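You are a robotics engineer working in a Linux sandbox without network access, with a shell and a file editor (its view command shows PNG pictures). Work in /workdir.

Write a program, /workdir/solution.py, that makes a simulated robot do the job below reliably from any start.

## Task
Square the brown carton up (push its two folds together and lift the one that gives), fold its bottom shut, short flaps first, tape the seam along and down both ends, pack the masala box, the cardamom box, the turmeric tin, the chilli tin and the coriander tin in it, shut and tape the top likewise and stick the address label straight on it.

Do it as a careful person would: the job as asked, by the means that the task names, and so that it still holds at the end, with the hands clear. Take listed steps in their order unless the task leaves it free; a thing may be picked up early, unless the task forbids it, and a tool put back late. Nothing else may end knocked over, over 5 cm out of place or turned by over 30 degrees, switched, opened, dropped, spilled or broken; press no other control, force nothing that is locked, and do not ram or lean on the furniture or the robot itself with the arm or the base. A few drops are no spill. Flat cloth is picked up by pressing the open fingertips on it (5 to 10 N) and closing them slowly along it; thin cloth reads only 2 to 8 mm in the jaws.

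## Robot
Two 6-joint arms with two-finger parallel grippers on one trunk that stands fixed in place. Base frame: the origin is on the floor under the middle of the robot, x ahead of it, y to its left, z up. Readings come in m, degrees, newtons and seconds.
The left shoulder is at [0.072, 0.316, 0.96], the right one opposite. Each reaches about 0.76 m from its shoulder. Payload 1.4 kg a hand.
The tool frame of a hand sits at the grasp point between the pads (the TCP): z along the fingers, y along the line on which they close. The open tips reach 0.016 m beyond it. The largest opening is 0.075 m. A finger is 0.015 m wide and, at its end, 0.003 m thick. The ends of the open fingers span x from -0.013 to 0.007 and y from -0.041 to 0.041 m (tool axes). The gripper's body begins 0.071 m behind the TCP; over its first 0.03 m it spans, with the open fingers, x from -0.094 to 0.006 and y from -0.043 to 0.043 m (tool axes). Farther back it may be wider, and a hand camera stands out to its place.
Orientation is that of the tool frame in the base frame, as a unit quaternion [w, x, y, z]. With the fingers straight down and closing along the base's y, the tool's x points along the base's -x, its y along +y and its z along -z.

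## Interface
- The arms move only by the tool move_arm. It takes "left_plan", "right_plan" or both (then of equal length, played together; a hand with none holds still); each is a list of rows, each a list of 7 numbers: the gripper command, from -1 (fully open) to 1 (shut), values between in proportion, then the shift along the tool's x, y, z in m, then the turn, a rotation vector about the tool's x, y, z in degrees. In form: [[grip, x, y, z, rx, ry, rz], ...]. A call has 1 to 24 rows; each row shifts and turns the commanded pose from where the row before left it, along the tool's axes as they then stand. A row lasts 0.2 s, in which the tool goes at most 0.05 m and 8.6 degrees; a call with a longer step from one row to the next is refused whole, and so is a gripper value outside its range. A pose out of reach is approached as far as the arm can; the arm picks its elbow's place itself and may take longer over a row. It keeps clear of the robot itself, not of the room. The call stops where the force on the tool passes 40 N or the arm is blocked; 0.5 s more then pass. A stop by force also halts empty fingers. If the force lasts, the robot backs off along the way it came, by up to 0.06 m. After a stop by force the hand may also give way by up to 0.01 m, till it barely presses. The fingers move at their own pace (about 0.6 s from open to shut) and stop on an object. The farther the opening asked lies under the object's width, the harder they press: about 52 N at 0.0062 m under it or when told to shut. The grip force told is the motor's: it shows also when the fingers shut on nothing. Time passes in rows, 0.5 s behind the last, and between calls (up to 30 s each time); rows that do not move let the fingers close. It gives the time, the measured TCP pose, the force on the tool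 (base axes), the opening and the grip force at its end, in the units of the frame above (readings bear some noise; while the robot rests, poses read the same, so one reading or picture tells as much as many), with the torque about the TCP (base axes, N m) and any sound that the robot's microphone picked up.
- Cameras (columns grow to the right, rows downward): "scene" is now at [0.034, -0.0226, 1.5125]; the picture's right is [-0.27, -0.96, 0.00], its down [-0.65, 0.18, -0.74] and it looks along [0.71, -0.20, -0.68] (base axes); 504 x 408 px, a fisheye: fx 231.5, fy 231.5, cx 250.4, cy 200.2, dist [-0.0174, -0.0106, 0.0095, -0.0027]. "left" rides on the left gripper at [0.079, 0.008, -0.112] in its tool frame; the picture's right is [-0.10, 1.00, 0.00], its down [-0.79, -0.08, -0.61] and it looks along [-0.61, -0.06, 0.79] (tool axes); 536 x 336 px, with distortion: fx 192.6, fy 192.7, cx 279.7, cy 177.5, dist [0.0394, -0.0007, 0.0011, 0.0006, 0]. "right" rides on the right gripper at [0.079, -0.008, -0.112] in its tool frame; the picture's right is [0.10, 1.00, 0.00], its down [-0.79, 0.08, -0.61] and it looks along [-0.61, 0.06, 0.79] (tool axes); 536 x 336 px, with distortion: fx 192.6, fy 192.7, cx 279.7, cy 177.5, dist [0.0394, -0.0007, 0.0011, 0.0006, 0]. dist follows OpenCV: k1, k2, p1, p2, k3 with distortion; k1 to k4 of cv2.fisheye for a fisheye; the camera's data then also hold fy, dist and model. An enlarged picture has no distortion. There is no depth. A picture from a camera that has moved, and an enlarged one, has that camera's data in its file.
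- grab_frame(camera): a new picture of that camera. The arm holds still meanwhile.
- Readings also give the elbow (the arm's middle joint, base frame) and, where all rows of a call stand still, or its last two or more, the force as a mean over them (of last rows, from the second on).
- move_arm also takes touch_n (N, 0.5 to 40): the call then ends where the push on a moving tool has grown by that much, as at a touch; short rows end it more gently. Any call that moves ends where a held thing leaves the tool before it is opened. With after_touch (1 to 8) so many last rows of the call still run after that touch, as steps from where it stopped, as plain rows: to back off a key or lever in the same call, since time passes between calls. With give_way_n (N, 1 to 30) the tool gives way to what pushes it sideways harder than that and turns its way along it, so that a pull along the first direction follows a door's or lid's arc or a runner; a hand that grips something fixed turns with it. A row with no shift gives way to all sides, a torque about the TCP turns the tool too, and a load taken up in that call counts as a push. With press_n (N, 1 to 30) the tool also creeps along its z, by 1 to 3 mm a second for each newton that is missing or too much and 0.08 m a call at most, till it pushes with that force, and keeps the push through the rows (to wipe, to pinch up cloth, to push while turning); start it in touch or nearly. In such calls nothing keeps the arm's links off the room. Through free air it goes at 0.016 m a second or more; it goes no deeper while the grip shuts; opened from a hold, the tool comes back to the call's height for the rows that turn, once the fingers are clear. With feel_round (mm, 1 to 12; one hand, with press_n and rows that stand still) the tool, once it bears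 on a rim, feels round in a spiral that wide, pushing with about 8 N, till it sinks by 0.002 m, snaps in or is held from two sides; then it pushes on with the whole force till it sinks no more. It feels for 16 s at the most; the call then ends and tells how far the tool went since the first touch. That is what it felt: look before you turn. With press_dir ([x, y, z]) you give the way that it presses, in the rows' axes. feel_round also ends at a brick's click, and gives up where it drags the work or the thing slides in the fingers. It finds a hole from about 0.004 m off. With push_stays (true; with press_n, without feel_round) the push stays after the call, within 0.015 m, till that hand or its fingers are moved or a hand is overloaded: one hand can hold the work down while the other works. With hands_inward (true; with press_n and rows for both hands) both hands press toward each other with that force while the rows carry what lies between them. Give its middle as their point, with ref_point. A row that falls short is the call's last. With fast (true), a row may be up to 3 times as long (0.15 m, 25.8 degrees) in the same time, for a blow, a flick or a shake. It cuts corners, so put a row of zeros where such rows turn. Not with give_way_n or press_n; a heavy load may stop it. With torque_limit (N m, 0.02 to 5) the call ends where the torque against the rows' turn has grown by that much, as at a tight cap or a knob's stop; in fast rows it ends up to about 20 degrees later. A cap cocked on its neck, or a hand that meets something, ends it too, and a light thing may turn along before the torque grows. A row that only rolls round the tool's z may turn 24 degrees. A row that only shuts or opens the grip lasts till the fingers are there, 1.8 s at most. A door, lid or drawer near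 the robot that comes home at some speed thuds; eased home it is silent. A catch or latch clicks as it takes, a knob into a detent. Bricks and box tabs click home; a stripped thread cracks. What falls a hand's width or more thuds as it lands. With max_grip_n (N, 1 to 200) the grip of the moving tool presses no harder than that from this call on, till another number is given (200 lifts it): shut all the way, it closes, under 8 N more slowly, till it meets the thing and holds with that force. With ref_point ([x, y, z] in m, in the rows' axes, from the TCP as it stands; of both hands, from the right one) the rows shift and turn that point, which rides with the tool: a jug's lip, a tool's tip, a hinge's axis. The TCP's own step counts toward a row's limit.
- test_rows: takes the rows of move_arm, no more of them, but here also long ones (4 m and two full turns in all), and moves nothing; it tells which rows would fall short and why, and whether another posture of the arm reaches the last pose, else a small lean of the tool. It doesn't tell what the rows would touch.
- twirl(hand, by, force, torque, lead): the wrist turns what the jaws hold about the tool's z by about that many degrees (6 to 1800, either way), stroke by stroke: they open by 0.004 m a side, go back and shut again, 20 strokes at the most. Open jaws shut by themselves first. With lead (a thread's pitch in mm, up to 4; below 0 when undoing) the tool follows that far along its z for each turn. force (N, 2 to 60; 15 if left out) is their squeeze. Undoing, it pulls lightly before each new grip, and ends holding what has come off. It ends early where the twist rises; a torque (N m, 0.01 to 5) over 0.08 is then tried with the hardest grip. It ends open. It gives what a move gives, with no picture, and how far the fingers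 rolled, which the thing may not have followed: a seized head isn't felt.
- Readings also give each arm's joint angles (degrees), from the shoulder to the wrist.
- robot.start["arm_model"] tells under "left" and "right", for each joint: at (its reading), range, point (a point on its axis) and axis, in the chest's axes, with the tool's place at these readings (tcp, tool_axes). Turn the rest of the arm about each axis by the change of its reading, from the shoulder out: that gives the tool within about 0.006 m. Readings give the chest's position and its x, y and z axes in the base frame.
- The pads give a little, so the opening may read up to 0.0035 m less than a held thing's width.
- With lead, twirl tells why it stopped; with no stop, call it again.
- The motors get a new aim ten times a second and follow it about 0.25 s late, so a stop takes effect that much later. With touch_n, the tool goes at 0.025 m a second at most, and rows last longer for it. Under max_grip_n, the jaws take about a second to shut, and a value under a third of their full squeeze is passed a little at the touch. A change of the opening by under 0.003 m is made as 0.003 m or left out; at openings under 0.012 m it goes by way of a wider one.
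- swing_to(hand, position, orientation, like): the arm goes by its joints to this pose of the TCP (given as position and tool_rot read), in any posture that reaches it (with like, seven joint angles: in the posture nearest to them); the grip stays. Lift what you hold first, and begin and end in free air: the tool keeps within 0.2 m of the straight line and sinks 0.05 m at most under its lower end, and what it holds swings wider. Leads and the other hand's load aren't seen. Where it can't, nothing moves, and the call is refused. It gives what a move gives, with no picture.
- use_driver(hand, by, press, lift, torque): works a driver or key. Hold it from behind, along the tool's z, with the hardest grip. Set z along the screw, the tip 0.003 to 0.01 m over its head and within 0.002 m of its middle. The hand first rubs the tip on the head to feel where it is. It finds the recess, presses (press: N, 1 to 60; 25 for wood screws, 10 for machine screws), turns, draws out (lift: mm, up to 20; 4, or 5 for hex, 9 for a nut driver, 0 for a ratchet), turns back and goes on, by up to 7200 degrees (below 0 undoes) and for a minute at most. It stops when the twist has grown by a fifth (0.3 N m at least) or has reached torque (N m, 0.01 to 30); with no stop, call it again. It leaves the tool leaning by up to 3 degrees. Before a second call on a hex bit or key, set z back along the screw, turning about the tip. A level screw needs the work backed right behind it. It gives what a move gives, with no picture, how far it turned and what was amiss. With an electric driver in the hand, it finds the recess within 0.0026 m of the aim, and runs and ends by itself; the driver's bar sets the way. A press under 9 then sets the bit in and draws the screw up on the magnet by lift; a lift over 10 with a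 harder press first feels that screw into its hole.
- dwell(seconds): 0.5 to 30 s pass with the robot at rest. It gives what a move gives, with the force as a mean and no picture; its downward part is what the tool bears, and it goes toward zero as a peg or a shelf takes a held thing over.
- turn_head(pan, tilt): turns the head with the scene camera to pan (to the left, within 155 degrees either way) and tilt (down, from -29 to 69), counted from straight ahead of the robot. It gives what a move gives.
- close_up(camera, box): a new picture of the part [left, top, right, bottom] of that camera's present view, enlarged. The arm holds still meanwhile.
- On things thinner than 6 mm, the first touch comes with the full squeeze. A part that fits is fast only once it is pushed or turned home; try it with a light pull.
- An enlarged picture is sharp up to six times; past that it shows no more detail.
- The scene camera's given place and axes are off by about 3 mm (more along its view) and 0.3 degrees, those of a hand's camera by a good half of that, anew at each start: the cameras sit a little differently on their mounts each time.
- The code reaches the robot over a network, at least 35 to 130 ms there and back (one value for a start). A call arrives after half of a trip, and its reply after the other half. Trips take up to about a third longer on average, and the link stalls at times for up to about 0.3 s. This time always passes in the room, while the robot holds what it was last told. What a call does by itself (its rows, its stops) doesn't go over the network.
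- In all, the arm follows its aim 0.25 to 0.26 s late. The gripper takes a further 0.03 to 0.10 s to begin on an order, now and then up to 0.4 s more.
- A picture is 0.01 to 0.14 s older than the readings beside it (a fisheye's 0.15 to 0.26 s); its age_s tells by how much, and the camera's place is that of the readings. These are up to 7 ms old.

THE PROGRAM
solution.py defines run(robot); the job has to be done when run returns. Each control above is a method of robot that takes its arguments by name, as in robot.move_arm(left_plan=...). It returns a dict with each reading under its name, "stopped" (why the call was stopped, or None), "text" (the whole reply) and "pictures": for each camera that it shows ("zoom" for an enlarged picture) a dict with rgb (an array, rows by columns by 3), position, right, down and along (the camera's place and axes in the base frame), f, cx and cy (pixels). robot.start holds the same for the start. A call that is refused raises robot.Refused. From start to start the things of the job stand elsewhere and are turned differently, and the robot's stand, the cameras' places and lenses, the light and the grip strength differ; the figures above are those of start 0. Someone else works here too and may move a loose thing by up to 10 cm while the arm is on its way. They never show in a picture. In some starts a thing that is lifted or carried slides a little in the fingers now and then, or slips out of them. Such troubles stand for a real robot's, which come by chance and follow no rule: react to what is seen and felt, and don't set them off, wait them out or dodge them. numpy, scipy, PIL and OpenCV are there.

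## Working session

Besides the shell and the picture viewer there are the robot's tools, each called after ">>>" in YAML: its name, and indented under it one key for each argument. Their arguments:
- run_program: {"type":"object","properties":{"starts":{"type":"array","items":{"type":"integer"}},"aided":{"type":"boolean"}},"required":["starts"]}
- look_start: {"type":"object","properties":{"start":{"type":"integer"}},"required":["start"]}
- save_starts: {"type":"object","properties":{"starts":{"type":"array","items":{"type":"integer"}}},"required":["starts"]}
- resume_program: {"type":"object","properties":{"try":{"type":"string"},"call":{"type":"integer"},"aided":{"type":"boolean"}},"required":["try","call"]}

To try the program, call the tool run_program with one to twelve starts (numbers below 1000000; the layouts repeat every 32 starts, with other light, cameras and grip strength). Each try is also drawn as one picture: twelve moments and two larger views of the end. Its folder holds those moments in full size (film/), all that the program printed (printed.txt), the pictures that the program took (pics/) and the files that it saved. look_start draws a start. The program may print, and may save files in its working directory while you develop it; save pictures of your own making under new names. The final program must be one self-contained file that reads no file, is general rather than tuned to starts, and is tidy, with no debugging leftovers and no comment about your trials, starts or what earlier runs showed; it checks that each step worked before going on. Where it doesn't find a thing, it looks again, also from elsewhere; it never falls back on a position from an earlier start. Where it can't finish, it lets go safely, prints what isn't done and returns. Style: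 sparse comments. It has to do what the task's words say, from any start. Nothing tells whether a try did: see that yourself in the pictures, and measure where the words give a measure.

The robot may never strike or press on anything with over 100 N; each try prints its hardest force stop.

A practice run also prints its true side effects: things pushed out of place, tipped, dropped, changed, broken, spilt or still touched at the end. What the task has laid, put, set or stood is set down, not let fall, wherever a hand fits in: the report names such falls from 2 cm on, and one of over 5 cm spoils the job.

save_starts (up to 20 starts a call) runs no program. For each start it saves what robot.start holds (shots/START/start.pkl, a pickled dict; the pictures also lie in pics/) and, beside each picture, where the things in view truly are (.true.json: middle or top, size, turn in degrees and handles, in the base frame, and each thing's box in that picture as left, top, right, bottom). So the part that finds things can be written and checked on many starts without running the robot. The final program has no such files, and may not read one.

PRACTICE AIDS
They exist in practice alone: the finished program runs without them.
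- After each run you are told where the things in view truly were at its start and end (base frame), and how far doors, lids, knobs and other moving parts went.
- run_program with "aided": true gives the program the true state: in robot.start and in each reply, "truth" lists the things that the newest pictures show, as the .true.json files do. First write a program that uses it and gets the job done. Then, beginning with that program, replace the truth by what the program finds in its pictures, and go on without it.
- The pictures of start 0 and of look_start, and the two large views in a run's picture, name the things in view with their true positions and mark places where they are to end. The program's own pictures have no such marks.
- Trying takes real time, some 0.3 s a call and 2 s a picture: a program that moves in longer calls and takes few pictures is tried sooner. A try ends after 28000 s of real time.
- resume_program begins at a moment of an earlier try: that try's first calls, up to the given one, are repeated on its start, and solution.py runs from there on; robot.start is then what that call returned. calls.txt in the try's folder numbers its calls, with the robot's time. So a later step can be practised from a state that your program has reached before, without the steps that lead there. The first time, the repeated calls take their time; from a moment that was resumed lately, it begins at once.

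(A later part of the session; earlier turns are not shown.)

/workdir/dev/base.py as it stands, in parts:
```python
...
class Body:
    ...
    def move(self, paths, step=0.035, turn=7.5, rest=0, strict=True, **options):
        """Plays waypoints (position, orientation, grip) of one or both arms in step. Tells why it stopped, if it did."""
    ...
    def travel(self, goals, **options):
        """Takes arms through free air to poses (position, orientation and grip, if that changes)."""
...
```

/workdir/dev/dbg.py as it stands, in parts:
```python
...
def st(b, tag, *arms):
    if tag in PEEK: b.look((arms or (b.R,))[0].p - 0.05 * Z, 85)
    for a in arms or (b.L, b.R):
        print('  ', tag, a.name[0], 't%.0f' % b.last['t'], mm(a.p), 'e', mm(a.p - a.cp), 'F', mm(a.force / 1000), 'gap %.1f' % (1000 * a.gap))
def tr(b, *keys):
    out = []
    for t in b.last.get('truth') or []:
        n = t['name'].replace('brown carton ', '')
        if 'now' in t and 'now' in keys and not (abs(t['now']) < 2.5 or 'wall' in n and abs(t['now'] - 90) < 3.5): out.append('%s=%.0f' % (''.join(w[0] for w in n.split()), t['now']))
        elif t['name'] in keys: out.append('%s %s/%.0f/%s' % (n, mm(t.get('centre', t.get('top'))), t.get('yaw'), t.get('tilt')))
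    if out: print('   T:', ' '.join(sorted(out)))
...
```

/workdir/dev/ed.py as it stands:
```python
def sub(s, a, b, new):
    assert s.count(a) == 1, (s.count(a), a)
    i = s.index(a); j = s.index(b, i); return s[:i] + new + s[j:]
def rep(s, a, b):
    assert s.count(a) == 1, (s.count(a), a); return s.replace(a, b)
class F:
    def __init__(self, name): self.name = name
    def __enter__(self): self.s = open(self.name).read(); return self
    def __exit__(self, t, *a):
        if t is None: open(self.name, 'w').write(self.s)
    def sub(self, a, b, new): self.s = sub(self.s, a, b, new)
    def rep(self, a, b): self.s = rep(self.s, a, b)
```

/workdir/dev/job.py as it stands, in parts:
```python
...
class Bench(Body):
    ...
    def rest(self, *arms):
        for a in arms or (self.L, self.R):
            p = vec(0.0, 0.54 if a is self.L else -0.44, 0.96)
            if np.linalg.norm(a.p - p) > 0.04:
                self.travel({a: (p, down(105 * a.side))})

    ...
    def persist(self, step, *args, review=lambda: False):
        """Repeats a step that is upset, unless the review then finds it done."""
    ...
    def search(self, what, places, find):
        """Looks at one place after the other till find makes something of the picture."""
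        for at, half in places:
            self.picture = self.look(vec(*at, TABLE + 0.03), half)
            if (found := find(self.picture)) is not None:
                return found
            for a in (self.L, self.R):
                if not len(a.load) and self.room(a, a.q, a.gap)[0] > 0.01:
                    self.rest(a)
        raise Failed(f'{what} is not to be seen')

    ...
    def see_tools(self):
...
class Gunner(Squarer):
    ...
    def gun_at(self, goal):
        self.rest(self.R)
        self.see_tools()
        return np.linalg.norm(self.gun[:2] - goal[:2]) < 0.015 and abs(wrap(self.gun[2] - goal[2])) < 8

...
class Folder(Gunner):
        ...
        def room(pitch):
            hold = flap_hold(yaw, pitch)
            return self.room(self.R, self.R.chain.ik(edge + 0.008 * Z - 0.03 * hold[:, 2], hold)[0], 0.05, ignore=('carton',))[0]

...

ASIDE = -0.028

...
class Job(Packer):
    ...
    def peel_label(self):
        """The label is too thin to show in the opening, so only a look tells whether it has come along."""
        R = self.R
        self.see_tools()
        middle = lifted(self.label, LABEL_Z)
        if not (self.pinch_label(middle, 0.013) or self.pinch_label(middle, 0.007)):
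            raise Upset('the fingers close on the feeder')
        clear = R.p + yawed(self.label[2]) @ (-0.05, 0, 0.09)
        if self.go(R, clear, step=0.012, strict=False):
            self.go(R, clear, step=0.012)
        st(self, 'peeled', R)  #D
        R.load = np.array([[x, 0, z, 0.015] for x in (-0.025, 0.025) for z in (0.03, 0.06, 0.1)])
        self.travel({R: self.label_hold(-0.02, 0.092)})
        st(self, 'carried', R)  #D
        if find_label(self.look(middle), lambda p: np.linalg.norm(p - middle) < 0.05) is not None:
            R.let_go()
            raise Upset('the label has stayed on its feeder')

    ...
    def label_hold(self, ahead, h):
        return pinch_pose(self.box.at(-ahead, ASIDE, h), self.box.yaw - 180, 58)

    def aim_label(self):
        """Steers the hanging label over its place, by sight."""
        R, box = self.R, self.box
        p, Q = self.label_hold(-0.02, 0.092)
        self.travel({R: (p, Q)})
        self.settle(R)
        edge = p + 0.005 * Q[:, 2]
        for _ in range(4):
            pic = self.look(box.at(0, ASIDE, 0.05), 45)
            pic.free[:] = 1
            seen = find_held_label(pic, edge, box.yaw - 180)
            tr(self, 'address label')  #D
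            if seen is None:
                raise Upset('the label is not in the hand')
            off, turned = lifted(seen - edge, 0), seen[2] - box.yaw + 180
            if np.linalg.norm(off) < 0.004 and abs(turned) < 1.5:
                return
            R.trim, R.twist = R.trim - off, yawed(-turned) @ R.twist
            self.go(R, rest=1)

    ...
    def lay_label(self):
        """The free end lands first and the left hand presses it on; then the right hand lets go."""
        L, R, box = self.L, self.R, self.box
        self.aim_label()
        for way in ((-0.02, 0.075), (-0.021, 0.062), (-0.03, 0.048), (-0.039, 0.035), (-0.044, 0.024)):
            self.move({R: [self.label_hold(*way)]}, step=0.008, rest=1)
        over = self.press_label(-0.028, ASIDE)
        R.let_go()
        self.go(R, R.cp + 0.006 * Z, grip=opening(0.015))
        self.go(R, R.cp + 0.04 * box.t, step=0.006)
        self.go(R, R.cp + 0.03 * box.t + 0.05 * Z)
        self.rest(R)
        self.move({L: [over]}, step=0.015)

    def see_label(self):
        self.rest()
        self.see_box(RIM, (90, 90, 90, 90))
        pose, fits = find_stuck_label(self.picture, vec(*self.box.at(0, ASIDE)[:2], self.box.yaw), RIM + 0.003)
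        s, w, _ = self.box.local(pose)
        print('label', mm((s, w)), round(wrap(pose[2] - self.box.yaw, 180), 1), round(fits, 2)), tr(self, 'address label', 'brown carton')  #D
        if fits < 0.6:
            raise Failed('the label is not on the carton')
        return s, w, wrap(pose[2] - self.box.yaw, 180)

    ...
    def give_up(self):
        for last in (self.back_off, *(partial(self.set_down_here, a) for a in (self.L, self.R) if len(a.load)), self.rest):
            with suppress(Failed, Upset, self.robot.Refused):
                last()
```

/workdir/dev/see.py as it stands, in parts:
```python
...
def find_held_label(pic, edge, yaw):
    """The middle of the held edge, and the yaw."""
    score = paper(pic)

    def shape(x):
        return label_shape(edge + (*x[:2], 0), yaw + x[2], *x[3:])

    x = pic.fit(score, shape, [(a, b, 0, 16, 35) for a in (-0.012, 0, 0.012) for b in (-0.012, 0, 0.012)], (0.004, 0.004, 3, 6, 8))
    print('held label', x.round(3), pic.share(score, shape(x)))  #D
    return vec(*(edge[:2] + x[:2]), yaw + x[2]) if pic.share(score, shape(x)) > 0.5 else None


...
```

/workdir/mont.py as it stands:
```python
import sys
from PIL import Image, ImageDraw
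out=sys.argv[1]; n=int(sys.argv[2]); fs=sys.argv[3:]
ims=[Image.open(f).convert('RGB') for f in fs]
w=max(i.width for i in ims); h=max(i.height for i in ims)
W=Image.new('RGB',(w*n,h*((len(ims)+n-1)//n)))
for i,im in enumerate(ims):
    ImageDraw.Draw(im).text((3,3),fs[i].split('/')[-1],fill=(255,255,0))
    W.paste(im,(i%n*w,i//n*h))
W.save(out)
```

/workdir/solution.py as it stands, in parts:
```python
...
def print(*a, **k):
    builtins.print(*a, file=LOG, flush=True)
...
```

>>> run_program:
  starts: [104,106,108]
  aided: true

```text
start 104: the program ran to its end; ended at 35 s after 26 calls; force stops 0; side effects: spice label is still touched; picture: runs/105_start104/film.png
truly, at the start (base frame, m): brown carton middle [0.387, 0.043, 0.742], turned -80.0 degrees; masala box middle [0.401, 0.398, 0.758], turned -156.0 degrees; brown carton inside top [0.343, 0.035, 0.818], turned -80.0 degrees; cardamom box middle [0.584, 0.302, 0.758], turned 114.0 degrees; turmeric tin middle [0.489, 0.234, 0.76], turned -144.0 degrees; chilli tin middle [0.385, 0.303, 0.76], turned -52.0 degrees; coriander tin middle [0.598, 0.011, 0.76], turned -5.0 degrees; address label middle [0.361, -0.486, 0.815], turned -98.0 degrees; brown carton back bottom flap middle [0.325, -0.12, 0.751], turned to 0.0 degrees (shut 90.0, open 0.0); brown carton back wall middle [0.413, -0.105, 0.751], turned to 178.0 degrees (shut 90.0, open 0.0); brown carton front bottom flap middle [0.299, 0.027, 0.742], turned to 0.0 degrees (shut 90.0, open 0.0); brown carton left bottom flap middle [0.297, 0.063, 0.748], turned to 0.0 degrees (shut 90.0, open 0.0); brown carton left wall middle [0.381, 0.077, 0.748], turned to 2.0 degrees (shut 90.0, open 0.0); brown carton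 back top flap middle [0.5, -0.089, 0.751], turned to 0.0 degrees (shut 90.0, open 0.0); brown carton front top flap middle [0.474, 0.058, 0.742], turned to 0.0 degrees (shut 90.0, open 0.0); brown carton left top flap middle [0.464, 0.092, 0.748], turned to 0.0 degrees (shut 90.0, open 0.0)
truly, at the end (base frame, m): brown carton middle [0.387, 0.043, 0.742], turned -80.0 degrees; masala box middle [0.401, 0.398, 0.758], turned -156.0 degrees; brown carton inside top [0.343, 0.035, 0.818], turned -80.0 degrees; cardamom box middle [0.584, 0.302, 0.758], turned 114.0 degrees; turmeric tin middle [0.489, 0.234, 0.76], turned -144.0 degrees; chilli tin middle [0.385, 0.303, 0.76], turned -52.0 degrees; coriander tin middle [0.598, 0.011, 0.76], turned -5.0 degrees; address label middle [0.445, 0.002, 0.916], turned -61.0 degrees; brown carton back wall middle [0.413, -0.105, 0.751], turned to 178.0 degrees (shut 90.0, open 0.0); brown carton left wall middle [0.381, 0.077, 0.748], turned to 2.0 degrees (shut 90.0, open 0.0); brown carton back top flap middle [0.5, -0.089, 0.751], turned to 0.0 degrees (shut 90.0, open 0.0); brown carton front top flap middle [0.474, 0.058, 0.742], turned to 0.0 degrees (shut 90.0, open 0.0); brown carton left top flap middle [0.464, 0.092, 0.748], turned to 0.0 degrees (shut 90.0, open 0.0); brown carton back bottom flap middle [0.325, -0.12, 0.751], turned to 0.0 degrees (shut 90.0, open 0.0); brown carton front bottom flap middle [0.299, 0.027, 0.742], turned to 0.0 degrees (shut 90.0, open 0.0); brown carton left bottom flap middle [0.297, 0.063, 0.748], turned to 0.0 degrees (shut 90.0, open 0.0)
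truly, parts that move: brown carton back bottom flap turns from 90 (shut) to 0 (open) degrees: 0 at the start, 0 to 0 on the way, 0 at the end; brown carton back wall turns from 90 (shut) to 0 (open) degrees: 178 at the start, 178 to 178 on the way, 178 at the end; brown carton front bottom flap turns from 90 (shut) to 0 (open) degrees: 0 at the start, 0 to 0 on the way, 0 at the end; brown carton left bottom flap turns from 90 (shut) to 0 (open) degrees: 0 at the start, 0 to 0 on the way, 0 at the end; brown carton left wall turns from 90 (shut) to 0 (open) degrees: 2 at the start, 2 to 2 on the way, 2 at the end; brown carton back top flap turns from 90 (shut) to 0 (open) degrees: 0 at the start, 0 to 0 on the way, 0 at the end; brown carton front top flap turns from 90 (shut) to 0 (open) degrees: 0 at the start, 0 to 0 on the way, 0 at the end; brown carton left top flap turns from 90 (shut) to 0 (open) degrees: 0 at the start, 0 to 0 on the way, 0 at the end

start 106: the program ran to its end; ended at 38 s after 26 calls; force stops 0; side effects: spice label is still touched; picture: runs/105_start106/film.png
truly, at the start (base frame, m): brown carton middle [0.299, 0.005, 0.742], turned -86.0 degrees; masala box middle [0.45, 0.351, 0.758], turned 169.0 degrees; brown carton inside top [0.254, 0.002, 0.818], turned -86.0 degrees; cardamom box middle [0.447, 0.221, 0.758], turned -93.0 degrees; turmeric tin middle [0.349, 0.209, 0.76], turned 146.0 degrees; chilli tin middle [0.287, 0.407, 0.76], turned -92.0 degrees; coriander tin middle [0.589, 0.303, 0.76], turned 146.0 degrees; address label middle [0.345, -0.5, 0.815], turned -75.0 degrees; brown carton left wall middle [0.297, 0.04, 0.748], turned to 2.0 degrees (shut 90.0, open 0.0); brown carton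 front bottom flap middle [0.21, -0.001, 0.742], turned to 0.0 degrees (shut 90.0, open 0.0); brown carton left bottom flap middle [0.212, 0.034, 0.748], turned to 0.0 degrees (shut 90.0, open 0.0); brown carton back wall middle [0.309, -0.144, 0.751], turned to 178.0 degrees (shut 90.0, open 0.0); brown carton back bottom flap middle [0.221, -0.15, 0.751], turned to 0.0 degrees (shut 90.0, open 0.0); brown carton left top flap middle [0.381, 0.046, 0.748], turned to 0.0 degrees (shut 90.0, open 0.0); brown carton front top flap middle [0.388, 0.011, 0.742], turned to 0.0 degrees (shut 90.0, open 0.0); brown carton back top flap middle [0.398, -0.138, 0.751], turned to 0.0 degrees (shut 90.0, open 0.0)
truly, at the end (base frame, m): brown carton middle [0.299, 0.005, 0.742], turned -86.0 degrees; masala box middle [0.45, 0.351, 0.758], turned 169.0 degrees; brown carton inside top [0.254, 0.002, 0.818], turned -86.0 degrees; cardamom box middle [0.447, 0.221, 0.758], turned -93.0 degrees; turmeric tin middle [0.349, 0.209, 0.76], turned 146.0 degrees; chilli tin middle [0.287, 0.407, 0.76], turned -92.0 degrees; coriander tin middle [0.589, 0.303, 0.76], turned 146.0 degrees; address label middle [0.46, -0.011, 0.899], turned -66.0 degrees; brown carton front top flap middle [0.388, 0.011, 0.742], turned to 0.0 degrees (shut 90.0, open 0.0); brown carton left top flap middle [0.381, 0.046, 0.748], turned to 0.0 degrees (shut 90.0, open 0.0); brown carton back top flap middle [0.398, -0.138, 0.751], turned to 0.0 degrees (shut 90.0, open 0.0); brown carton left wall middle [0.297, 0.04, 0.748], turned to 2.0 degrees (shut 90.0, open 0.0); brown carton back wall middle [0.309, -0.144, 0.751], turned to 178.0 degrees (shut 90.0, open 0.0); leaflet middle [0.673, -0.059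, 0.873], turned -94.0 degrees; brown carton front bottom flap middle [0.21, -0.001, 0.742], turned to 0.0 degrees (shut 90.0, open 0.0); brown carton left bottom flap middle [0.212, 0.034, 0.748], turned to 0.0 degrees (shut 90.0, open 0.0)
truly, parts that move: brown carton left wall turns from 90 (shut) to 0 (open) degrees: 2 at the start, 2 to 2 on the way, 2 at the end; brown carton front bottom flap turns from 90 (shut) to 0 (open) degrees: 0 at the start, 0 to 0 on the way, 0 at the end; brown carton left bottom flap turns from 90 (shut) to 0 (open) degrees: 0 at the start, 0 to 0 on the way, 0 at the end; brown carton back wall turns from 90 (shut) to 0 (open) degrees: 178 at the start, 178 to 178 on the way, 178 at the end; brown carton back bottom flap turns from 90 (shut) to 0 (open) degrees: 0 at the start, 0 to 0 on the way, 0 at the end; brown carton left top flap turns from 90 (shut) to 0 (open) degrees: 0 at the start, 0 to 0 on the way, 0 at the end; brown carton front top flap turns from 90 (shut) to 0 (open) degrees: 0 at the start, 0 to 0 on the way, 0 at the end; brown carton back top flap turns from 90 (shut) to 0 (open) degrees: 0 at the start, 0 to 0 on the way, 0 at the end

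start 108: the program ran to its end; ended at 36 s after 27 calls; force stops 0; side effects: spice label is still touched; picture: runs/105_start108/film.png
truly, at the start (base frame, m): brown carton middle [0.444, 0.093, 0.742], turned -81.0 degrees; masala box middle [0.468, 0.417, 0.758], turned -133.0 degrees; brown carton inside top [0.4, 0.087, 0.818], turned -81.0 degrees; cardamom box middle [0.628, 0.282, 0.758], turned -38.0 degrees; turmeric tin middle [0.497, 0.304, 0.76], turned -124.0 degrees; chilli tin middle [0.66, 0.133, 0.76], turned -6.0 degrees; coriander tin middle [0.347, 0.267, 0.76], turned 177.0 degrees; address label middle [0.538, -0.506, 0.815], turned -126.0 degrees; brown carton back bottom flap middle [0.379, -0.068, 0.751], turned to 0.0 degrees (shut 90.0, open 0.0); brown carton front bottom flap middle [0.356, 0.08, 0.742], turned to 0.0 degrees (shut 90.0, open 0.0); brown carton left bottom flap middle [0.355, 0.115, 0.748], turned to 0.0 degrees (shut 90.0, open 0.0); brown carton back wall middle [0.466, -0.055, 0.751], turned to 178.0 degrees (shut 90.0, open 0.0); brown carton left wall middle [0.439, 0.128, 0.748], turned to 2.0 degrees (shut 90.0, open 0.0); brown carton back top flap middle [0.554, -0.042, 0.751], turned to 0.0 degrees (shut 90.0, open 0.0); brown carton front top flap middle [0.532, 0.106, 0.742], turned to 0.0 degrees (shut 90.0, open 0.0); brown carton left top flap middle [0.523, 0.141, 0.748], turned to 0.0 degrees (shut 90.0, open 0.0)
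truly, at the end (base frame, m): brown carton middle [0.444, 0.093, 0.742], turned -81.0 degrees; masala box middle [0.468, 0.417, 0.758], turned -133.0 degrees; brown carton inside top [0.4, 0.087, 0.818], turned -81.0 degrees; cardamom box middle [0.628, 0.282, 0.758], turned -38.0 degrees; turmeric tin middle [0.497, 0.304, 0.76], turned -124.0 degrees; chilli tin middle [0.66, 0.133, 0.76], turned -6.0 degrees; coriander tin middle [0.347, 0.267, 0.76], turned 177.0 degrees; address label middle [0.458, -0.002, 0.908], turned -62.0 degrees; brown carton back bottom flap middle [0.379, -0.068, 0.751], turned to 0.0 degrees (shut 90.0, open 0.0); brown carton back wall middle [0.466, -0.055, 0.751], turned to 178.0 degrees (shut 90.0, open 0.0); brown carton front bottom flap middle [0.356, 0.08, 0.742], turned to 0.0 degrees (shut 90.0, open 0.0); brown carton back top flap middle [0.554, -0.042, 0.751], turned to 0.0 degrees (shut 90.0, open 0.0); brown carton left bottom flap middle [0.355, 0.115, 0.748], turned to 0.0 degrees (shut 90.0, open 0.0); brown carton left wall middle [0.439, 0.128, 0.748], turned to 2.0 degrees (shut 90.0, open 0.0); brown carton front top flap middle [0.532, 0.106, 0.742], turned to 0.0 degrees (shut 90.0, open 0.0); brown carton left top flap middle [0.523, 0.141, 0.748], turned to 0.0 degrees (shut 90.0, open 0.0)
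truly, parts that move: brown carton back bottom flap turns from 90 (shut) to 0 (open) degrees: 0 at the start, 0 to 0 on the way, 0 at the end; brown carton front bottom flap turns from 90 (shut) to 0 (open) degrees: 0 at the start, 0 to 0 on the way, 0 at the end; brown carton left bottom flap turns from 90 (shut) to 0 (open) degrees: 0 at the start, 0 to 0 on the way, 0 at the end; brown carton back wall turns from 90 (shut) to 0 (open) degrees: 178 at the start, 178 to 178 on the way, 178 at the end; brown carton left wall turns from 90 (shut) to 0 (open) degrees: 2 at the start, 2 to 2 on the way, 2 at the end; brown carton back top flap turns from 90 (shut) to 0 (open) degrees: 0 at the start, 0 to 0 on the way, 0 at the end; brown carton front top flap turns from 90 (shut) to 0 (open) degrees: 0 at the start, 0 to 0 on the way, 0 at the end; brown carton left top flap turns from 90 (shut) to 0 (open) degrees: 0 at the start, 0 to 0 on the way, 0 at the end
```

```bash
cd /workdir; for s in 104 106 108; do ./lg1 105 $s 'label hover' 9 | cut -c1-120; done; python3 mont.py /tmp/m.png 3 $(for s in 104 106 108; do ls runs/105_start$s/p*_run.png; done)
```

```text
label hover 14,6,-5
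label hover 15,4,-7
 label r t26 325,-479,834 e 6,-2,5 F -4,1,4 gap 0.3
 peeled r t29 278,-478,922 e 3,-7,-2 F 2,1,-2 gap 0.3
 carried r t34 415,-18,944 e -3,2,1 F -1,0,2 gap 0.3
== take_label @25 t=35 cpu=3
label hover 3,-2,-4
label hover 0,-1,-2
 label r t27 296,-516,840 e 4,2,5 F -4,0,5 gap 0.3
 peeled r t30 251,-531,927 e 4,-3,-2 F 1,1,-2 gap 0.3
 carried r t36 419,-26,942 e 0,-5,-1 F 2,1,1 gap 0.3
== take_label @25 t=37 cpu=3
label hover 5,4,-7
label hover 4,3,-4
 label r t30 506,-476,840 e 8,-3,8 F 0,0,-1 gap 0.1
 peeled r t32 469,-445,932 e 3,1,2 F 0,-2,-3 gap 0.1
 carried r t35 417,-23,943 e -2,-2,0 F 0,0,2 gap 0.1
== take_label @26 t=36 cpu=2
```

View /tmp/m.png

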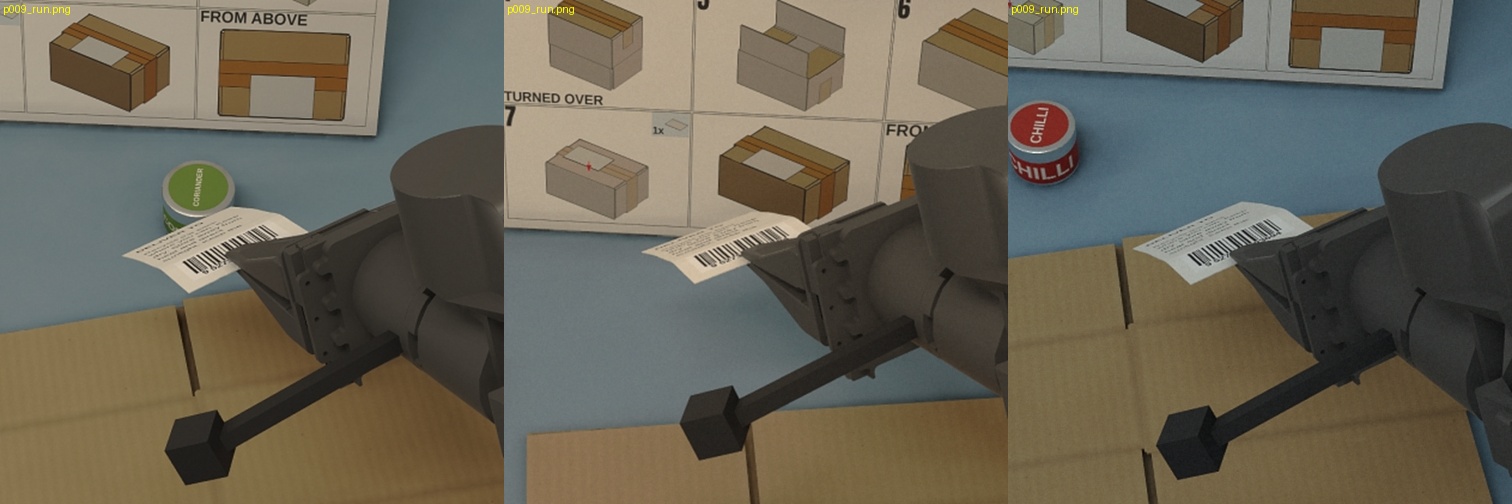

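```bash
cd /workdir; ls runs/098_start10[03]/mark_*turn_box* runs/096_start99/mark_*turn_box*; ./lg1 098 103 '== turn_box' 30; cd dev;  python3 - <<'EOF'
from ed import *
with F('job.py') as f:
    f.rep("self.travel({R: self.label_hold(-0.02, 0.092)})", "self.travel({R: self.label_hold(-0.02, 0.11)})")
    f.rep("p, Q = self.label_hold(-0.02, 0.092)", "p, Q = self.label_hold(-0.02, 0.11)")
    f.rep("            self.move({R: [self.label_hold(*way)]}, step=0.008, rest=1)\n", "            self.move({R: [self.label_hold(*way)]}, step=0.008, rest=1)\n            st(self, 'laying', R), tr(self, 'address label')  #D\n")
with F('see.py') as f:
    f.rep("(a, b, 0, 16, 35)", "(a, b, 0, 30, 35)")
EOF
./upto stick_label 'laying dab'
```

```text
runs/096_start99/mark_656_turn_box.pkl
runs/098_start100/mark_789_turn_box.pkl
runs/098_start103/mark_596_turn_box.pkl
== turn_box @596 t=1218 cpu=66
label hover -6,-7,0
 label r t1232 353,-435,843 e 8,1,15 F -11,-1,11 gap 0.0
UPSET peel_label () the label was missed
label hover -5,-7,1
 label r t1252 348,-434,830 e 0,-1,1 F -15,-3,12 gap 6.0
== take_label @622 t=1255 cpu=67
held label [-0.01 -0.004 0.169 16.262 35. ] 0.8169489398361898
 T: address label 477,-18,889/-56/47
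held label [ 0.004 0.003 0.638 13.9 35. ] 0.8683756948914904
 T: address label 487,-13,895/-56/46
held label [ 0. 0. 0.525 16. 35. ] 0.8480928563294662
 T: address label 484,-14,894/-56/46
 dab l t1283 472,10,861 e 5,-6,15 F -7,6,23 gap 29.9
seen box 446,-1 214,0,90,90,90,90 err 1,1 -0.4 90
label -7,-32 -0.2 0.98
 T: address label 471,-24,845/-56/0 bc 402,61,792/34/90
 dab l t1315 419,-24,861 e 1,-1,16 F -4,3,22 gap 29.9
 dab l t1320 449,-6,860 e -1,-3,15 F -5,3,26 gap 29.6
 dab l t1326 482,15,860 e 1,-2,15 F -3,2,24 gap 29.9
seen box 447,-1 213,0,90,90,90,90 err 3,2 0.4 90
label -6,-32 -0.1 0.98
 T: address label 471,-24,845/-57/0 bc 402,61,792/33/90
== stick_label @669 t=1335 cpu=69
```

>>> resume_program:
  try: "098_start103"
  call: 596
  aided: true

```text
start 103: the program ran to its end; ended at 1321 s after 75 calls; force stops 0; side effects: none; picture: runs/106_start103/film.png
truly, at the start (base frame, m): brown carton middle [0.415, 0.075, 0.742], turned -90.0 degrees; masala box middle [0.546, 0.409, 0.758], turned -145.0 degrees; brown carton inside top [0.37, 0.075, 0.818], turned -90.0 degrees; cardamom box middle [0.598, 0.136, 0.758], turned -42.0 degrees; turmeric tin middle [0.441, 0.463, 0.76], turned 123.0 degrees; chilli tin middle [0.305, 0.339, 0.76], turned 51.0 degrees; coriander tin middle [0.448, 0.237, 0.76], turned -94.0 degrees; address label middle [0.405, -0.43, 0.815], turned -90.0 degrees; brown carton back bottom flap middle [0.326, -0.075, 0.751], turned to 0.0 degrees (shut 90.0, open 0.0); brown carton front bottom flap middle [0.326, 0.075, 0.742], turned to 0.0 degrees (shut 90.0, open 0.0); brown carton back wall middle [0.415, -0.075, 0.751], turned to 178.0 degrees (shut 90.0, open 0.0); brown carton left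 bottom flap middle [0.33, 0.11, 0.748], turned to 0.0 degrees (shut 90.0, open 0.0); brown carton left wall middle [0.415, 0.11, 0.748], turned to 2.0 degrees (shut 90.0, open 0.0); brown carton back top flap middle [0.504, -0.075, 0.751], turned to 0.0 degrees (shut 90.0, open 0.0); brown carton front top flap middle [0.504, 0.075, 0.742], turned to 0.0 degrees (shut 90.0, open 0.0); brown carton left top flap middle [0.5, 0.11, 0.748], turned to 0.0 degrees (shut 90.0, open 0.0)
truly, at the end (base frame, m): brown carton middle [0.403, 0.064, 0.792], turned 34.0 degrees; masala box middle [0.51, 0.004, 0.765], turned -144.0 degrees; brown carton inside top [0.446, 0.0, 0.748], turned 34.0 degrees; cardamom box middle [0.472, 0.061, 0.765], turned 33.0 degrees; turmeric tin middle [0.406, -0.079, 0.768], turned 135.0 degrees; chilli tin middle [0.36, -0.017, 0.768], turned 82.0 degrees; coriander tin middle [0.429, -0.012, 0.766], turned -50.0 degrees; address label middle [0.478, -0.023, 0.845], turned -58.0 degrees
truly, parts that move: brown carton back bottom flap turns from 90 (shut) to 0 (open) degrees: 0 at the start, -28.7 to 90.6 on the way, 90 at the end; brown carton front bottom flap turns from 90 (shut) to 0 (open) degrees: 0 at the start, -4.4 to 90.5 on the way, 90 at the end; brown carton back wall turns from 90 (shut) to 0 (open) degrees: 178 at the start, 45 to 178 on the way, 92.6 at the end; brown carton left bottom flap turns from 90 (shut) to 0 (open) degrees: 0 at the start, -1.3 to 172 on the way, 89.7 at the end; brown carton left wall turns from 90 (shut) to 0 (open) degrees: 2 at the start, 2 to 135 on the way, 87.4 at the end; brown carton back top flap turns from 90 (shut) to 0 (open) degrees: 0 at the start, -72.8 to 90.3 on the way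, 90.3 at the end; brown carton front top flap turns from 90 (shut) to 0 (open) degrees: 0 at the start, -74 to 90.3 on the way, 90.2 at the end; brown carton left top flap turns from 90 (shut) to 0 (open) degrees: 0 at the start, -84.8 to 118.8 on the way, 90 at the end
```

```bash
cd /workdir; ./lg1 106 103 'label hover' 40; python3 mont.py /tmp/m.png 4 $(ls runs/106_start103/p*_aim_label.png | tail -1) $(ls runs/106_start103/p*_st.png | head -6) $(ls runs/106_start103/p*_see_box.png | tail -1)
```

```text
label hover -6,-8,1
label hover -5,-5,1
 label r t1234 351,-434,848 e 8,1,10 F -2,-2,4 gap 0.0
 peeled r t1236 303,-434,934 e 1,0,-3 F 1,0,-2 gap 0.0
 carried r t1240 432,-38,957 e -5,0,-4 F -4,-3,0 gap 0.0
== take_label @615 t=1241 cpu=2
held label [-0.005 -0.003 0.319 22.95 27. ] 0.8742724243870871
 T: address label 482,-19,906/-57/46
held label [ 0.001 0.001 -0.45 23.738 27. ] 0.9101938515563796
 T: address label 486,-17,908/-57/46
 laying r t1247 444,-37,929 e 8,2,3 F 0,1,3 gap 0.0
 T: address label 491,-15,880/-57/40
 laying r t1249 443,-36,916 e 7,3,3 F -1,0,2 gap 0.0
 T: address label 494,-13,874/-57/31
 laying r t1250 434,-41,903 e 6,3,3 F 0,0,3 gap 0.0
 T: address label 487,-16,867/-57/23
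 laying r t1252 426,-46,891 e 6,3,4 F -1,1,2 gap 0.0
 T: address label 481,-19,861/-57/14
 laying r t1253 425,-47,881 e 8,5,6 F 0,2,2 gap 0.0
 T: address label 480,-20,856/-57/2
 dab l t1266 468,14,862 e 1,-2,16 F -3,2,18 gap 29.9
seen box 448,2 214,0,90,90,90,90 err 2,2 -0.2 90
label -10,-37 -1.9 0.98
 T: address label 478,-23,845/-58/0 bc 403,64,792/34/90
 dab l t1298 424,-23,861 e -2,0,15 F -6,5,22 gap 29.6
 dab l t1305 455,-4,862 e -1,-1,16 F -6,5,15 gap 29.9
 dab l t1312 487,16,861 e -1,-1,16 F -3,2,19 gap 29.9
seen box 447,2 214,0,90,90,90,90 err 1,1 -0.3 90
label -11,-37 -1.4 0.98
 T: address label 478,-23,845/-58/0 bc 403,64,792/34/90
== stick_label @671 t=1321 cpu=5
```

View /tmp/m.png

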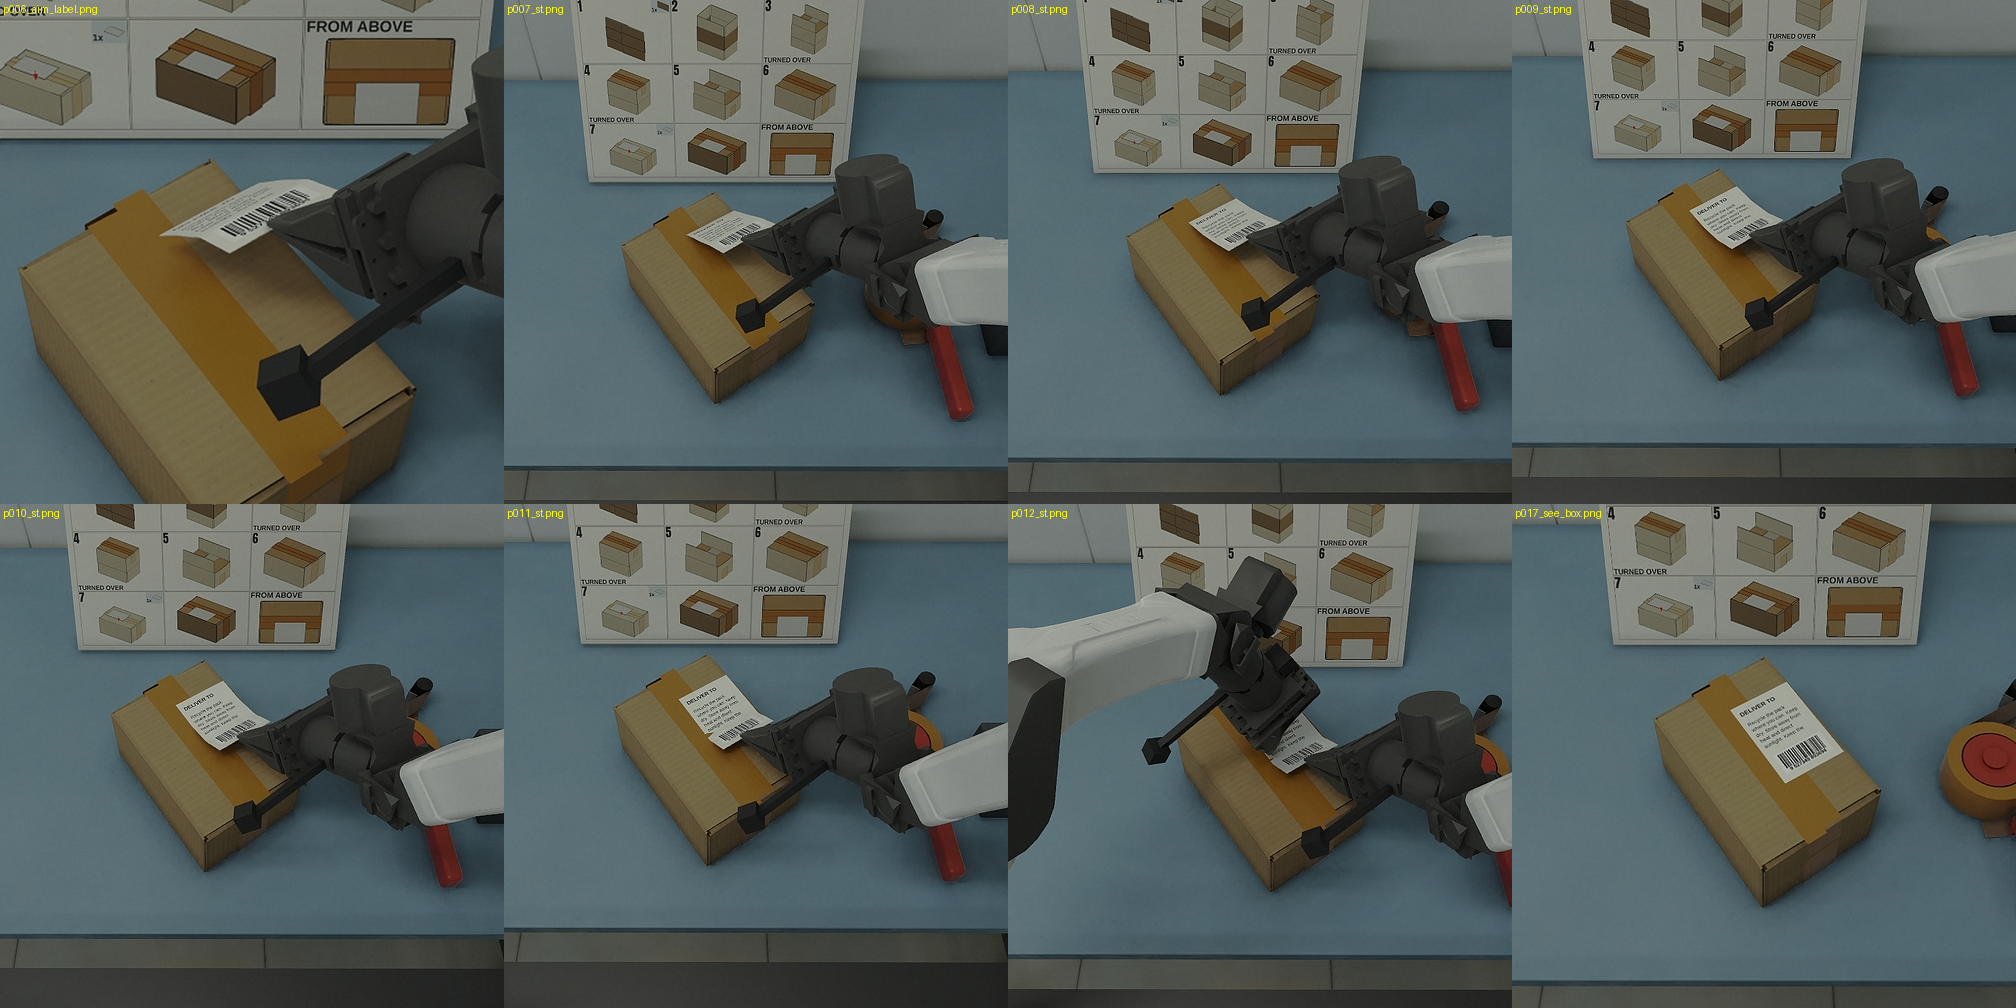

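```bash
cd /workdir/dev; python3 - <<'EOF'
from ed import *
with F('job.py') as f:
    f.rep("ASIDE = -0.028", "ASIDE = -0.022")
    f.rep("            st(self, 'laying', R), tr(self, 'address label')  #D\n", "")
    f.rep("""                if not len(a.load) and self.room(a, a.q, a.gap)[0] > 0.01:
                    self.rest(a)
""", """                if not len(a.load) and self.room(a, a.q, a.gap)[0] > 0.01:
                    self.persist(self.rest, a)
""")
    f.rep("""        self.rest(self.R)
        self.see_tools()""", """        self.persist(self.rest, self.R)
        self.see_tools()""")
    f.rep("""    def see_label(self):
        self.rest()""", """    def see_label(self):
        self.persist(self.rest)""")
with F('see.py') as f:
    f.rep("(a, b, 0, 30, 35)", "(a, b, 0, 24, 30)")
EOF
cat > main.py <<'EOF'


def run(robot):
    job = Job(robot)
    steps = [('square the carton up', (job.survey, job.square, job.park_gun, job.stand_tube)),
             ('fold its bottom shut', (job.crease_flaps, job.shut_short, job.shut_bottom)),
             ('tape the bottom', (job.tape_seam,)),
             ('pack the goods', (job.turn_over, job.spread_flaps, job.pack)),
             ('fold the top shut', (job.shut_top,)),
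             ('tape the top', (job.tape_seam,)),
             ('put the tape gun back', (job.return_gun,)),
             ('stick the label on', (job.turn_box, job.take_label, job.stick_label))]
    while steps:
        try:
            for part in steps[0][1]:
                part()
        except Exception as trouble:
            print(f'Stopped: {trouble}. Not done: {", ".join(name for name, _ in steps)}.')
            return job.give_up()
        steps.pop(0)
    print('The carton is packed, taped and labelled.')
EOF
cat > mkfinal.sh <<'EOF'
#!/bin/bash
cd /workdir/dev; cat base.py see.py job.py main.py | grep -v '#D$' > ${1:-/workdir/solution.py}; python3 -m py_compile ${1:-/workdir/solution.py}; python3 -m pyflakes ${1:-/workdir/solution.py} 2>/dev/null; wc ${1:-/workdir/solution.py}
EOF
chmod +x mkfinal.sh; ./mkfinal.sh /tmp/final.py; grep -n "print(\|st(self\|tr(self" /tmp/final.py; ./upto stick_label
```

```text
  2167  13887 105991 /tmp/final.py
837:    def rest(self, *arms):
878:    def persist(self, step, *args, review=lambda: False):
930:        self.persist(self.rest)
954:                    self.persist(self.rest, a)
1210:                self.persist(self.slide_flat)
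1333:        self.persist(self.rest, self.R)
1947:        self.rest(self.L)
2077:        self.persist(self.peel_label, review=lambda: len(self.R.load))
2128:        self.persist(self.rest)
2137:        self.persist(self.lay_label, review=lambda: not len(self.R.load))
2164:            print(f'Stopped: {trouble}. Not done: {", ".join(name for name, _ in steps)}.')
2167:    print('The carton is packed, taped and labelled.')
```

>>> run_program:
  starts: [104,105,106,107]
  aided: true

```text
start 104: the program ran to its end; ended at 581 s after 255 calls; force stops 0; side effects: none; picture: runs/107_start104/film.png
truly, at the start (base frame, m): brown carton middle [0.387, 0.043, 0.742], turned -80.0 degrees; masala box middle [0.401, 0.398, 0.758], turned -156.0 degrees; brown carton inside top [0.343, 0.035, 0.818], turned -80.0 degrees; cardamom box middle [0.584, 0.302, 0.758], turned 114.0 degrees; turmeric tin middle [0.489, 0.234, 0.76], turned -144.0 degrees; chilli tin middle [0.385, 0.303, 0.76], turned -52.0 degrees; coriander tin middle [0.598, 0.011, 0.76], turned -5.0 degrees; address label middle [0.361, -0.486, 0.815], turned -98.0 degrees; brown carton back bottom flap middle [0.325, -0.12, 0.751], turned to 0.0 degrees (shut 90.0, open 0.0); brown carton back wall middle [0.413, -0.105, 0.751], turned to 178.0 degrees (shut 90.0, open 0.0); brown carton front bottom flap middle [0.299, 0.027, 0.742], turned to 0.0 degrees (shut 90.0, open 0.0); brown carton left bottom flap middle [0.297, 0.063, 0.748], turned to 0.0 degrees (shut 90.0, open 0.0); brown carton left wall middle [0.381, 0.077, 0.748], turned to 2.0 degrees (shut 90.0, open 0.0); brown carton back top flap middle [0.5, -0.089, 0.751], turned to 0.0 degrees (shut 90.0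, open 0.0); brown carton front top flap middle [0.474, 0.058, 0.742], turned to 0.0 degrees (shut 90.0, open 0.0); brown carton left top flap middle [0.464, 0.092, 0.748], turned to 0.0 degrees (shut 90.0, open 0.0)
truly, at the end (base frame, m): brown carton middle [0.486, 0.087, 0.866], turned 150.0 degrees; masala box middle [0.401, 0.398, 0.758], turned -156.0 degrees; brown carton inside top [0.448, 0.021, 0.911], turned 150.0 degrees; cardamom box middle [0.468, 0.525, 0.758], turned 31.0 degrees; turmeric tin middle [0.359, 0.551, 0.76], turned -96.0 degrees; chilli tin middle [0.293, 0.452, 0.76], turned -19.0 degrees; coriander tin middle [0.522, 0.377, 0.76], turned 32.0 degrees; address label middle [0.361, -0.486, 0.815], turned -98.0 degrees; label feeder middle [0.386, -0.49, 0.777], turned -98.0 degrees
truly, parts that move: brown carton back bottom flap turns from 90 (shut) to 0 (open) degrees: 0 at the start, -20.7 to 1.4 on the way, -3.4 at the end; brown carton back wall turns from 90 (shut) to 0 (open) degrees: 178 at the start, 45 to 178 on the way, 96.7 at the end; brown carton front bottom flap turns from 90 (shut) to 0 (open) degrees: 0 at the start, -6.3 to 0.9 on the way, -0.8 at the end; brown carton left bottom flap turns from 90 (shut) to 0 (open) degrees: 0 at the start, 0 to 54.4 on the way, 23.4 at the end; brown carton left wall turns from 90 (shut) to 0 (open) degrees: 2 at the start, 2 to 135 on the way, 83.3 at the end; brown carton back top flap turns from 90 (shut) to 0 (open) degrees: 0 at the start, 0 to 1.4 on the way, 1 at the end; brown carton front top flap turns from 90 (shut) to 0 (open) degrees: 0 at the start, -0.5 to 1.1 on the way, 1.1 at the end; brown carton left top flap turns from 90 (shut) to 0 (open) degrees: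 0 at the start, -0.5 to 0 on the way, -0.5 at the end
FAILED crease_flaps the carton does not stay square and in its place

start 105: the program ran to its end; ended at 1110 s after 540 calls; force stops 0; side effects: none; picture: runs/107_start105/film.png
truly, at the start (base frame, m): brown carton middle [0.349, 0.067, 0.742], turned -60.0 degrees; masala box middle [0.557, 0.134, 0.758], turned -92.0 degrees; brown carton inside top [0.31, 0.045, 0.818], turned -60.0 degrees; cardamom box middle [0.511, 0.26, 0.758], turned 78.0 degrees; turmeric tin middle [0.226, 0.338, 0.76], turned 32.0 degrees; chilli tin middle [0.391, 0.3, 0.76], turned 45.0 degrees; coriander tin middle [0.252, 0.466, 0.76], turned -110.0 degrees; address label middle [0.325, -0.476, 0.815], turned -81.0 degrees; label feeder middle [0.351, -0.472, 0.777], turned -81.0 degrees; red tape gun middle [0.388, -0.281, 0.769], turned 2.0 degrees; brown carton left top flap middle [0.405, 0.14, 0.748], turned to 0.0 degrees (shut 90.0, open 0.0); brown carton left wall middle [0.332, 0.098, 0.748], turned to 2.0 degrees (shut 90.0, open 0.0); brown carton front top flap middle [0.426, 0.111, 0.742], turned to 0.0 degrees (shut 90.0, open 0.0); brown carton left bottom flap middle [0.258, 0.056, 0.748], turned to 0.0 degrees (shut 90.0, open 0.0); brown carton front bottom flap middle [0.272, 0.023, 0.742], turned to 0.0 degrees (shut 90.0, open 0.0); brown carton right bottom flap middle [0.366, -0.136, 0.744], turned to -0.0 degrees (shut 90.0, open 0.0)
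truly, at the end (base frame, m): brown carton middle [0.468, 0.121, 0.792], turned -32.0 degrees; masala box middle [0.459, -0.007, 0.765], turned 154.0 degrees; brown carton inside top [0.427, 0.056, 0.748], turned -32.0 degrees; cardamom box middle [0.488, 0.055, 0.765], turned -30.0 degrees; turmeric tin middle [0.339, 0.057, 0.768], turned -65.0 degrees; chilli tin middle [0.375, 0.126, 0.768], turned 19.0 degrees; coriander tin middle [0.22, 0.392, 0.76], turned -110.0 degrees; address label middle [0.325, -0.476, 0.815], turned -81.0 degrees; label feeder middle [0.351, -0.472, 0.777], turned -81.0 degrees
truly, parts that move: brown carton left top flap turns from 90 (shut) to 0 (open) degrees: 0 at the start, -42.2 to 1.2 on the way, -18.8 at the end; brown carton left wall turns from 90 (shut) to 0 (open) degrees: 2 at the start, 2 to 135 on the way, 87.5 at the end; brown carton front top flap turns from 90 (shut) to 0 (open) degrees: 0 at the start, -92.8 to 3.7 on the way, -46.1 at the end; brown carton left bottom flap turns from 90 (shut) to 0 (open) degrees: 0 at the start, 0 to 172 on the way, 90 at the end; brown carton front bottom flap turns from 90 (shut) to 0 (open) degrees: 0 at the start, -4.9 to 90.4 on the way, 90.3 at the end; brown carton right bottom flap turns from 90 (shut) to 0 (open) degrees: -0 at the start, -0.8 to 172 on the way, 90 at the end; brown carton back bottom flap turns from 90 (shut) to 0 (open) degrees: 0 at the start, -16.7 to 90.5 on the way, 90.3 at the end; brown carton back wall turns from 90 (shut) to 0 (open) degrees: 178 at the start, 45 to 178 on the way, 92.5 at the end
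FAILED pack the coriander tin is not in the carton

start 106: the program ran to its end; ended at 1706 s after 782 calls; force stops 1, the hardest at 40 N; side effects: none; picture: runs/107_start106/film.png
truly, at the start (base frame, m): brown carton middle [0.299, 0.005, 0.742], turned -86.0 degrees; masala box middle [0.45, 0.351, 0.758], turned 169.0 degrees; brown carton inside top [0.254, 0.002, 0.818], turned -86.0 degrees; cardamom box middle [0.447, 0.221, 0.758], turned -93.0 degrees; turmeric tin middle [0.349, 0.209, 0.76], turned 146.0 degrees; chilli tin middle [0.287, 0.407, 0.76], turned -92.0 degrees; coriander tin middle [0.589, 0.303, 0.76], turned 146.0 degrees; address label middle [0.345, -0.5, 0.815], turned -75.0 degrees; brown carton left wall middle [0.297, 0.04, 0.748], turned to 2.0 degrees (shut 90.0, open 0.0); brown carton front bottom flap middle [0.21, -0.001, 0.742], turned to 0.0 degrees (shut 90.0, open 0.0); brown carton left bottom flap middle [0.212, 0.034, 0.748], turned to 0.0 degrees (shut 90.0, open 0.0); brown carton back wall middle [0.309, -0.144, 0.751], turned to 178.0 degrees (shut 90.0, open 0.0); brown carton back bottom flap middle [0.221, -0.15, 0.751], turned to 0.0 degrees (shut 90.0, open 0.0); brown carton left top flap middle [0.381, 0.046, 0.748], turned to 0.0 degrees (shut 90.0, open 0.0); brown carton front top flap middle [0.388, 0.011, 0.742], turned to 0.0 degrees (shut 90.0, open 0.0); brown carton back top flap middle [0.398, -0.138, 0.751], turned to 0.0 degrees (shut 90.0, open 0.0)
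truly, at the end (base frame, m): brown carton middle [0.473, 0.06, 0.792], turned -50.0 degrees; masala box middle [0.428, -0.061, 0.765], turned 140.0 degrees; cardamom box middle [0.471, -0.006, 0.765], turned -43.0 degrees; turmeric tin middle [0.332, 0.041, 0.768], turned 130.0 degrees; coriander tin middle [0.393, 0.029, 0.773], turned 74.0 degrees; address label middle [0.345, -0.5, 0.815], turned -75.0 degrees; label feeder middle [0.37, -0.494, 0.777], turned -75.0 degrees
truly, parts that move: brown carton left wall turns from 90 (shut) to 0 (open) degrees: 2 at the start, 2 to 135 on the way, 87.5 at the end; brown carton front bottom flap turns from 90 (shut) to 0 (open) degrees: 0 at the start, -3.6 to 90.5 on the way, 90.2 at the end; brown carton left bottom flap turns from 90 (shut) to 0 (open) degrees: 0 at the start, -1.4 to 172 on the way, 89.9 at the end; brown carton back wall turns from 90 (shut) to 0 (open) degrees: 178 at the start, 45 to 178 on the way, 92.5 at the end; brown carton back bottom flap turns from 90 (shut) to 0 (open) degrees: 0 at the start, -18.2 to 90.5 on the way, 90.2 at the end; brown carton left top flap turns from 90 (shut) to 0 (open) degrees: 0 at the start, -56.5 to 111 on the way, 56.8 at the end; brown carton front top flap turns from 90 (shut) to 0 (open) degrees: 0 at the start, -90.2 to 3.4 on the way, -16.2 at the end; brown carton back top flap turns from 90 (shut) to 0 (open) degrees: 0 at the start, -58 to 1.6 on the way, -27.1 at the end
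FAILED shut_top right hand out of reach, approached as far as the arm can

start 107: the program ran to its end; ended at 1506 s after 752 calls; force stops 0; side effects: none; picture: runs/107_start107/film.png
truly, at the start (base frame, m): brown carton middle [0.432, 0.021, 0.742], turned -87.0 degrees; masala box middle [0.469, 0.297, 0.758], turned 10.0 degrees; brown carton inside top [0.387, 0.019, 0.818], turned -87.0 degrees; cardamom box middle [0.601, 0.085, 0.758], turned 123.0 degrees; turmeric tin middle [0.305, 0.284, 0.76], turned 89.0 degrees; chilli tin middle [0.316, 0.401, 0.76], turned -156.0 degrees; coriander tin middle [0.417, 0.202, 0.76], turned -26.0 degrees; address label middle [0.452, -0.529, 0.815], turned -67.0 degrees; brown carton left bottom flap middle [0.345, 0.052, 0.748], turned to 0.0 degrees (shut 90.0, open 0.0); brown carton left wall middle [0.43, 0.056, 0.748], turned to 2.0 degrees (shut 90.0, open 0.0); brown carton front bottom flap middle [0.343, 0.017, 0.742], turned to 0.0 degrees (shut 90.0, open 0.0); red tape gun middle [0.438, -0.331, 0.769], turned 2.0 degrees; brown carton left top flap middle [0.515, 0.061, 0.748], turned to 0.0 degrees (shut 90.0, open 0.0); label feeder middle [0.476, -0.519, 0.777], turned -67.0 degrees; brown carton front top flap middle [0.52, 0.026, 0.742], turned to 0.0 degrees (shut 90.0, open 0.0); brown carton right bottom flap middle [0.356, -0.168, 0.744], turned to -0.0 degrees (shut 90.0, open 0.0)
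truly, at the end (base frame, m): brown carton middle [0.412, 0.09, 0.792], turned 22.0 degrees; coriander tin middle [0.421, 0.019, 0.766], turned 7.0 degrees; address label middle [0.45, -0.008, 0.845], turned -70.0 degrees
truly, parts that move: brown carton left bottom flap turns from 90 (shut) to 0 (open) degrees: 0 at the start, -0.3 to 172 on the way, 89.7 at the end; brown carton left wall turns from 90 (shut) to 0 (open) degrees: 2 at the start, 2 to 135 on the way, 87.5 at the end; brown carton front bottom flap turns from 90 (shut) to 0 (open) degrees: 0 at the start, -3.6 to 90.5 on the way, 90 at the end; brown carton left top flap turns from 90 (shut) to 0 (open) degrees: 0 at the start, -52.7 to 116.3 on the way, 90 at the end; brown carton front top flap turns from 90 (shut) to 0 (open) degrees: 0 at the start, -81.4 to 90.3 on the way, 90.3 at the end; brown carton right bottom flap turns from 90 (shut) to 0 (open) degrees: -0 at the start, -1.5 to 172 on the way, 89.8 at the end; brown carton back bottom flap turns from 90 (shut) to 0 (open) degrees: 0 at the start, -25.3 to 90.5 on the way, 90 at the end; brown carton right wall turns from 90 (shut) to 0 (open) degrees: 2 at the start, 2 to 135 on the way, 87.5 at the end
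```

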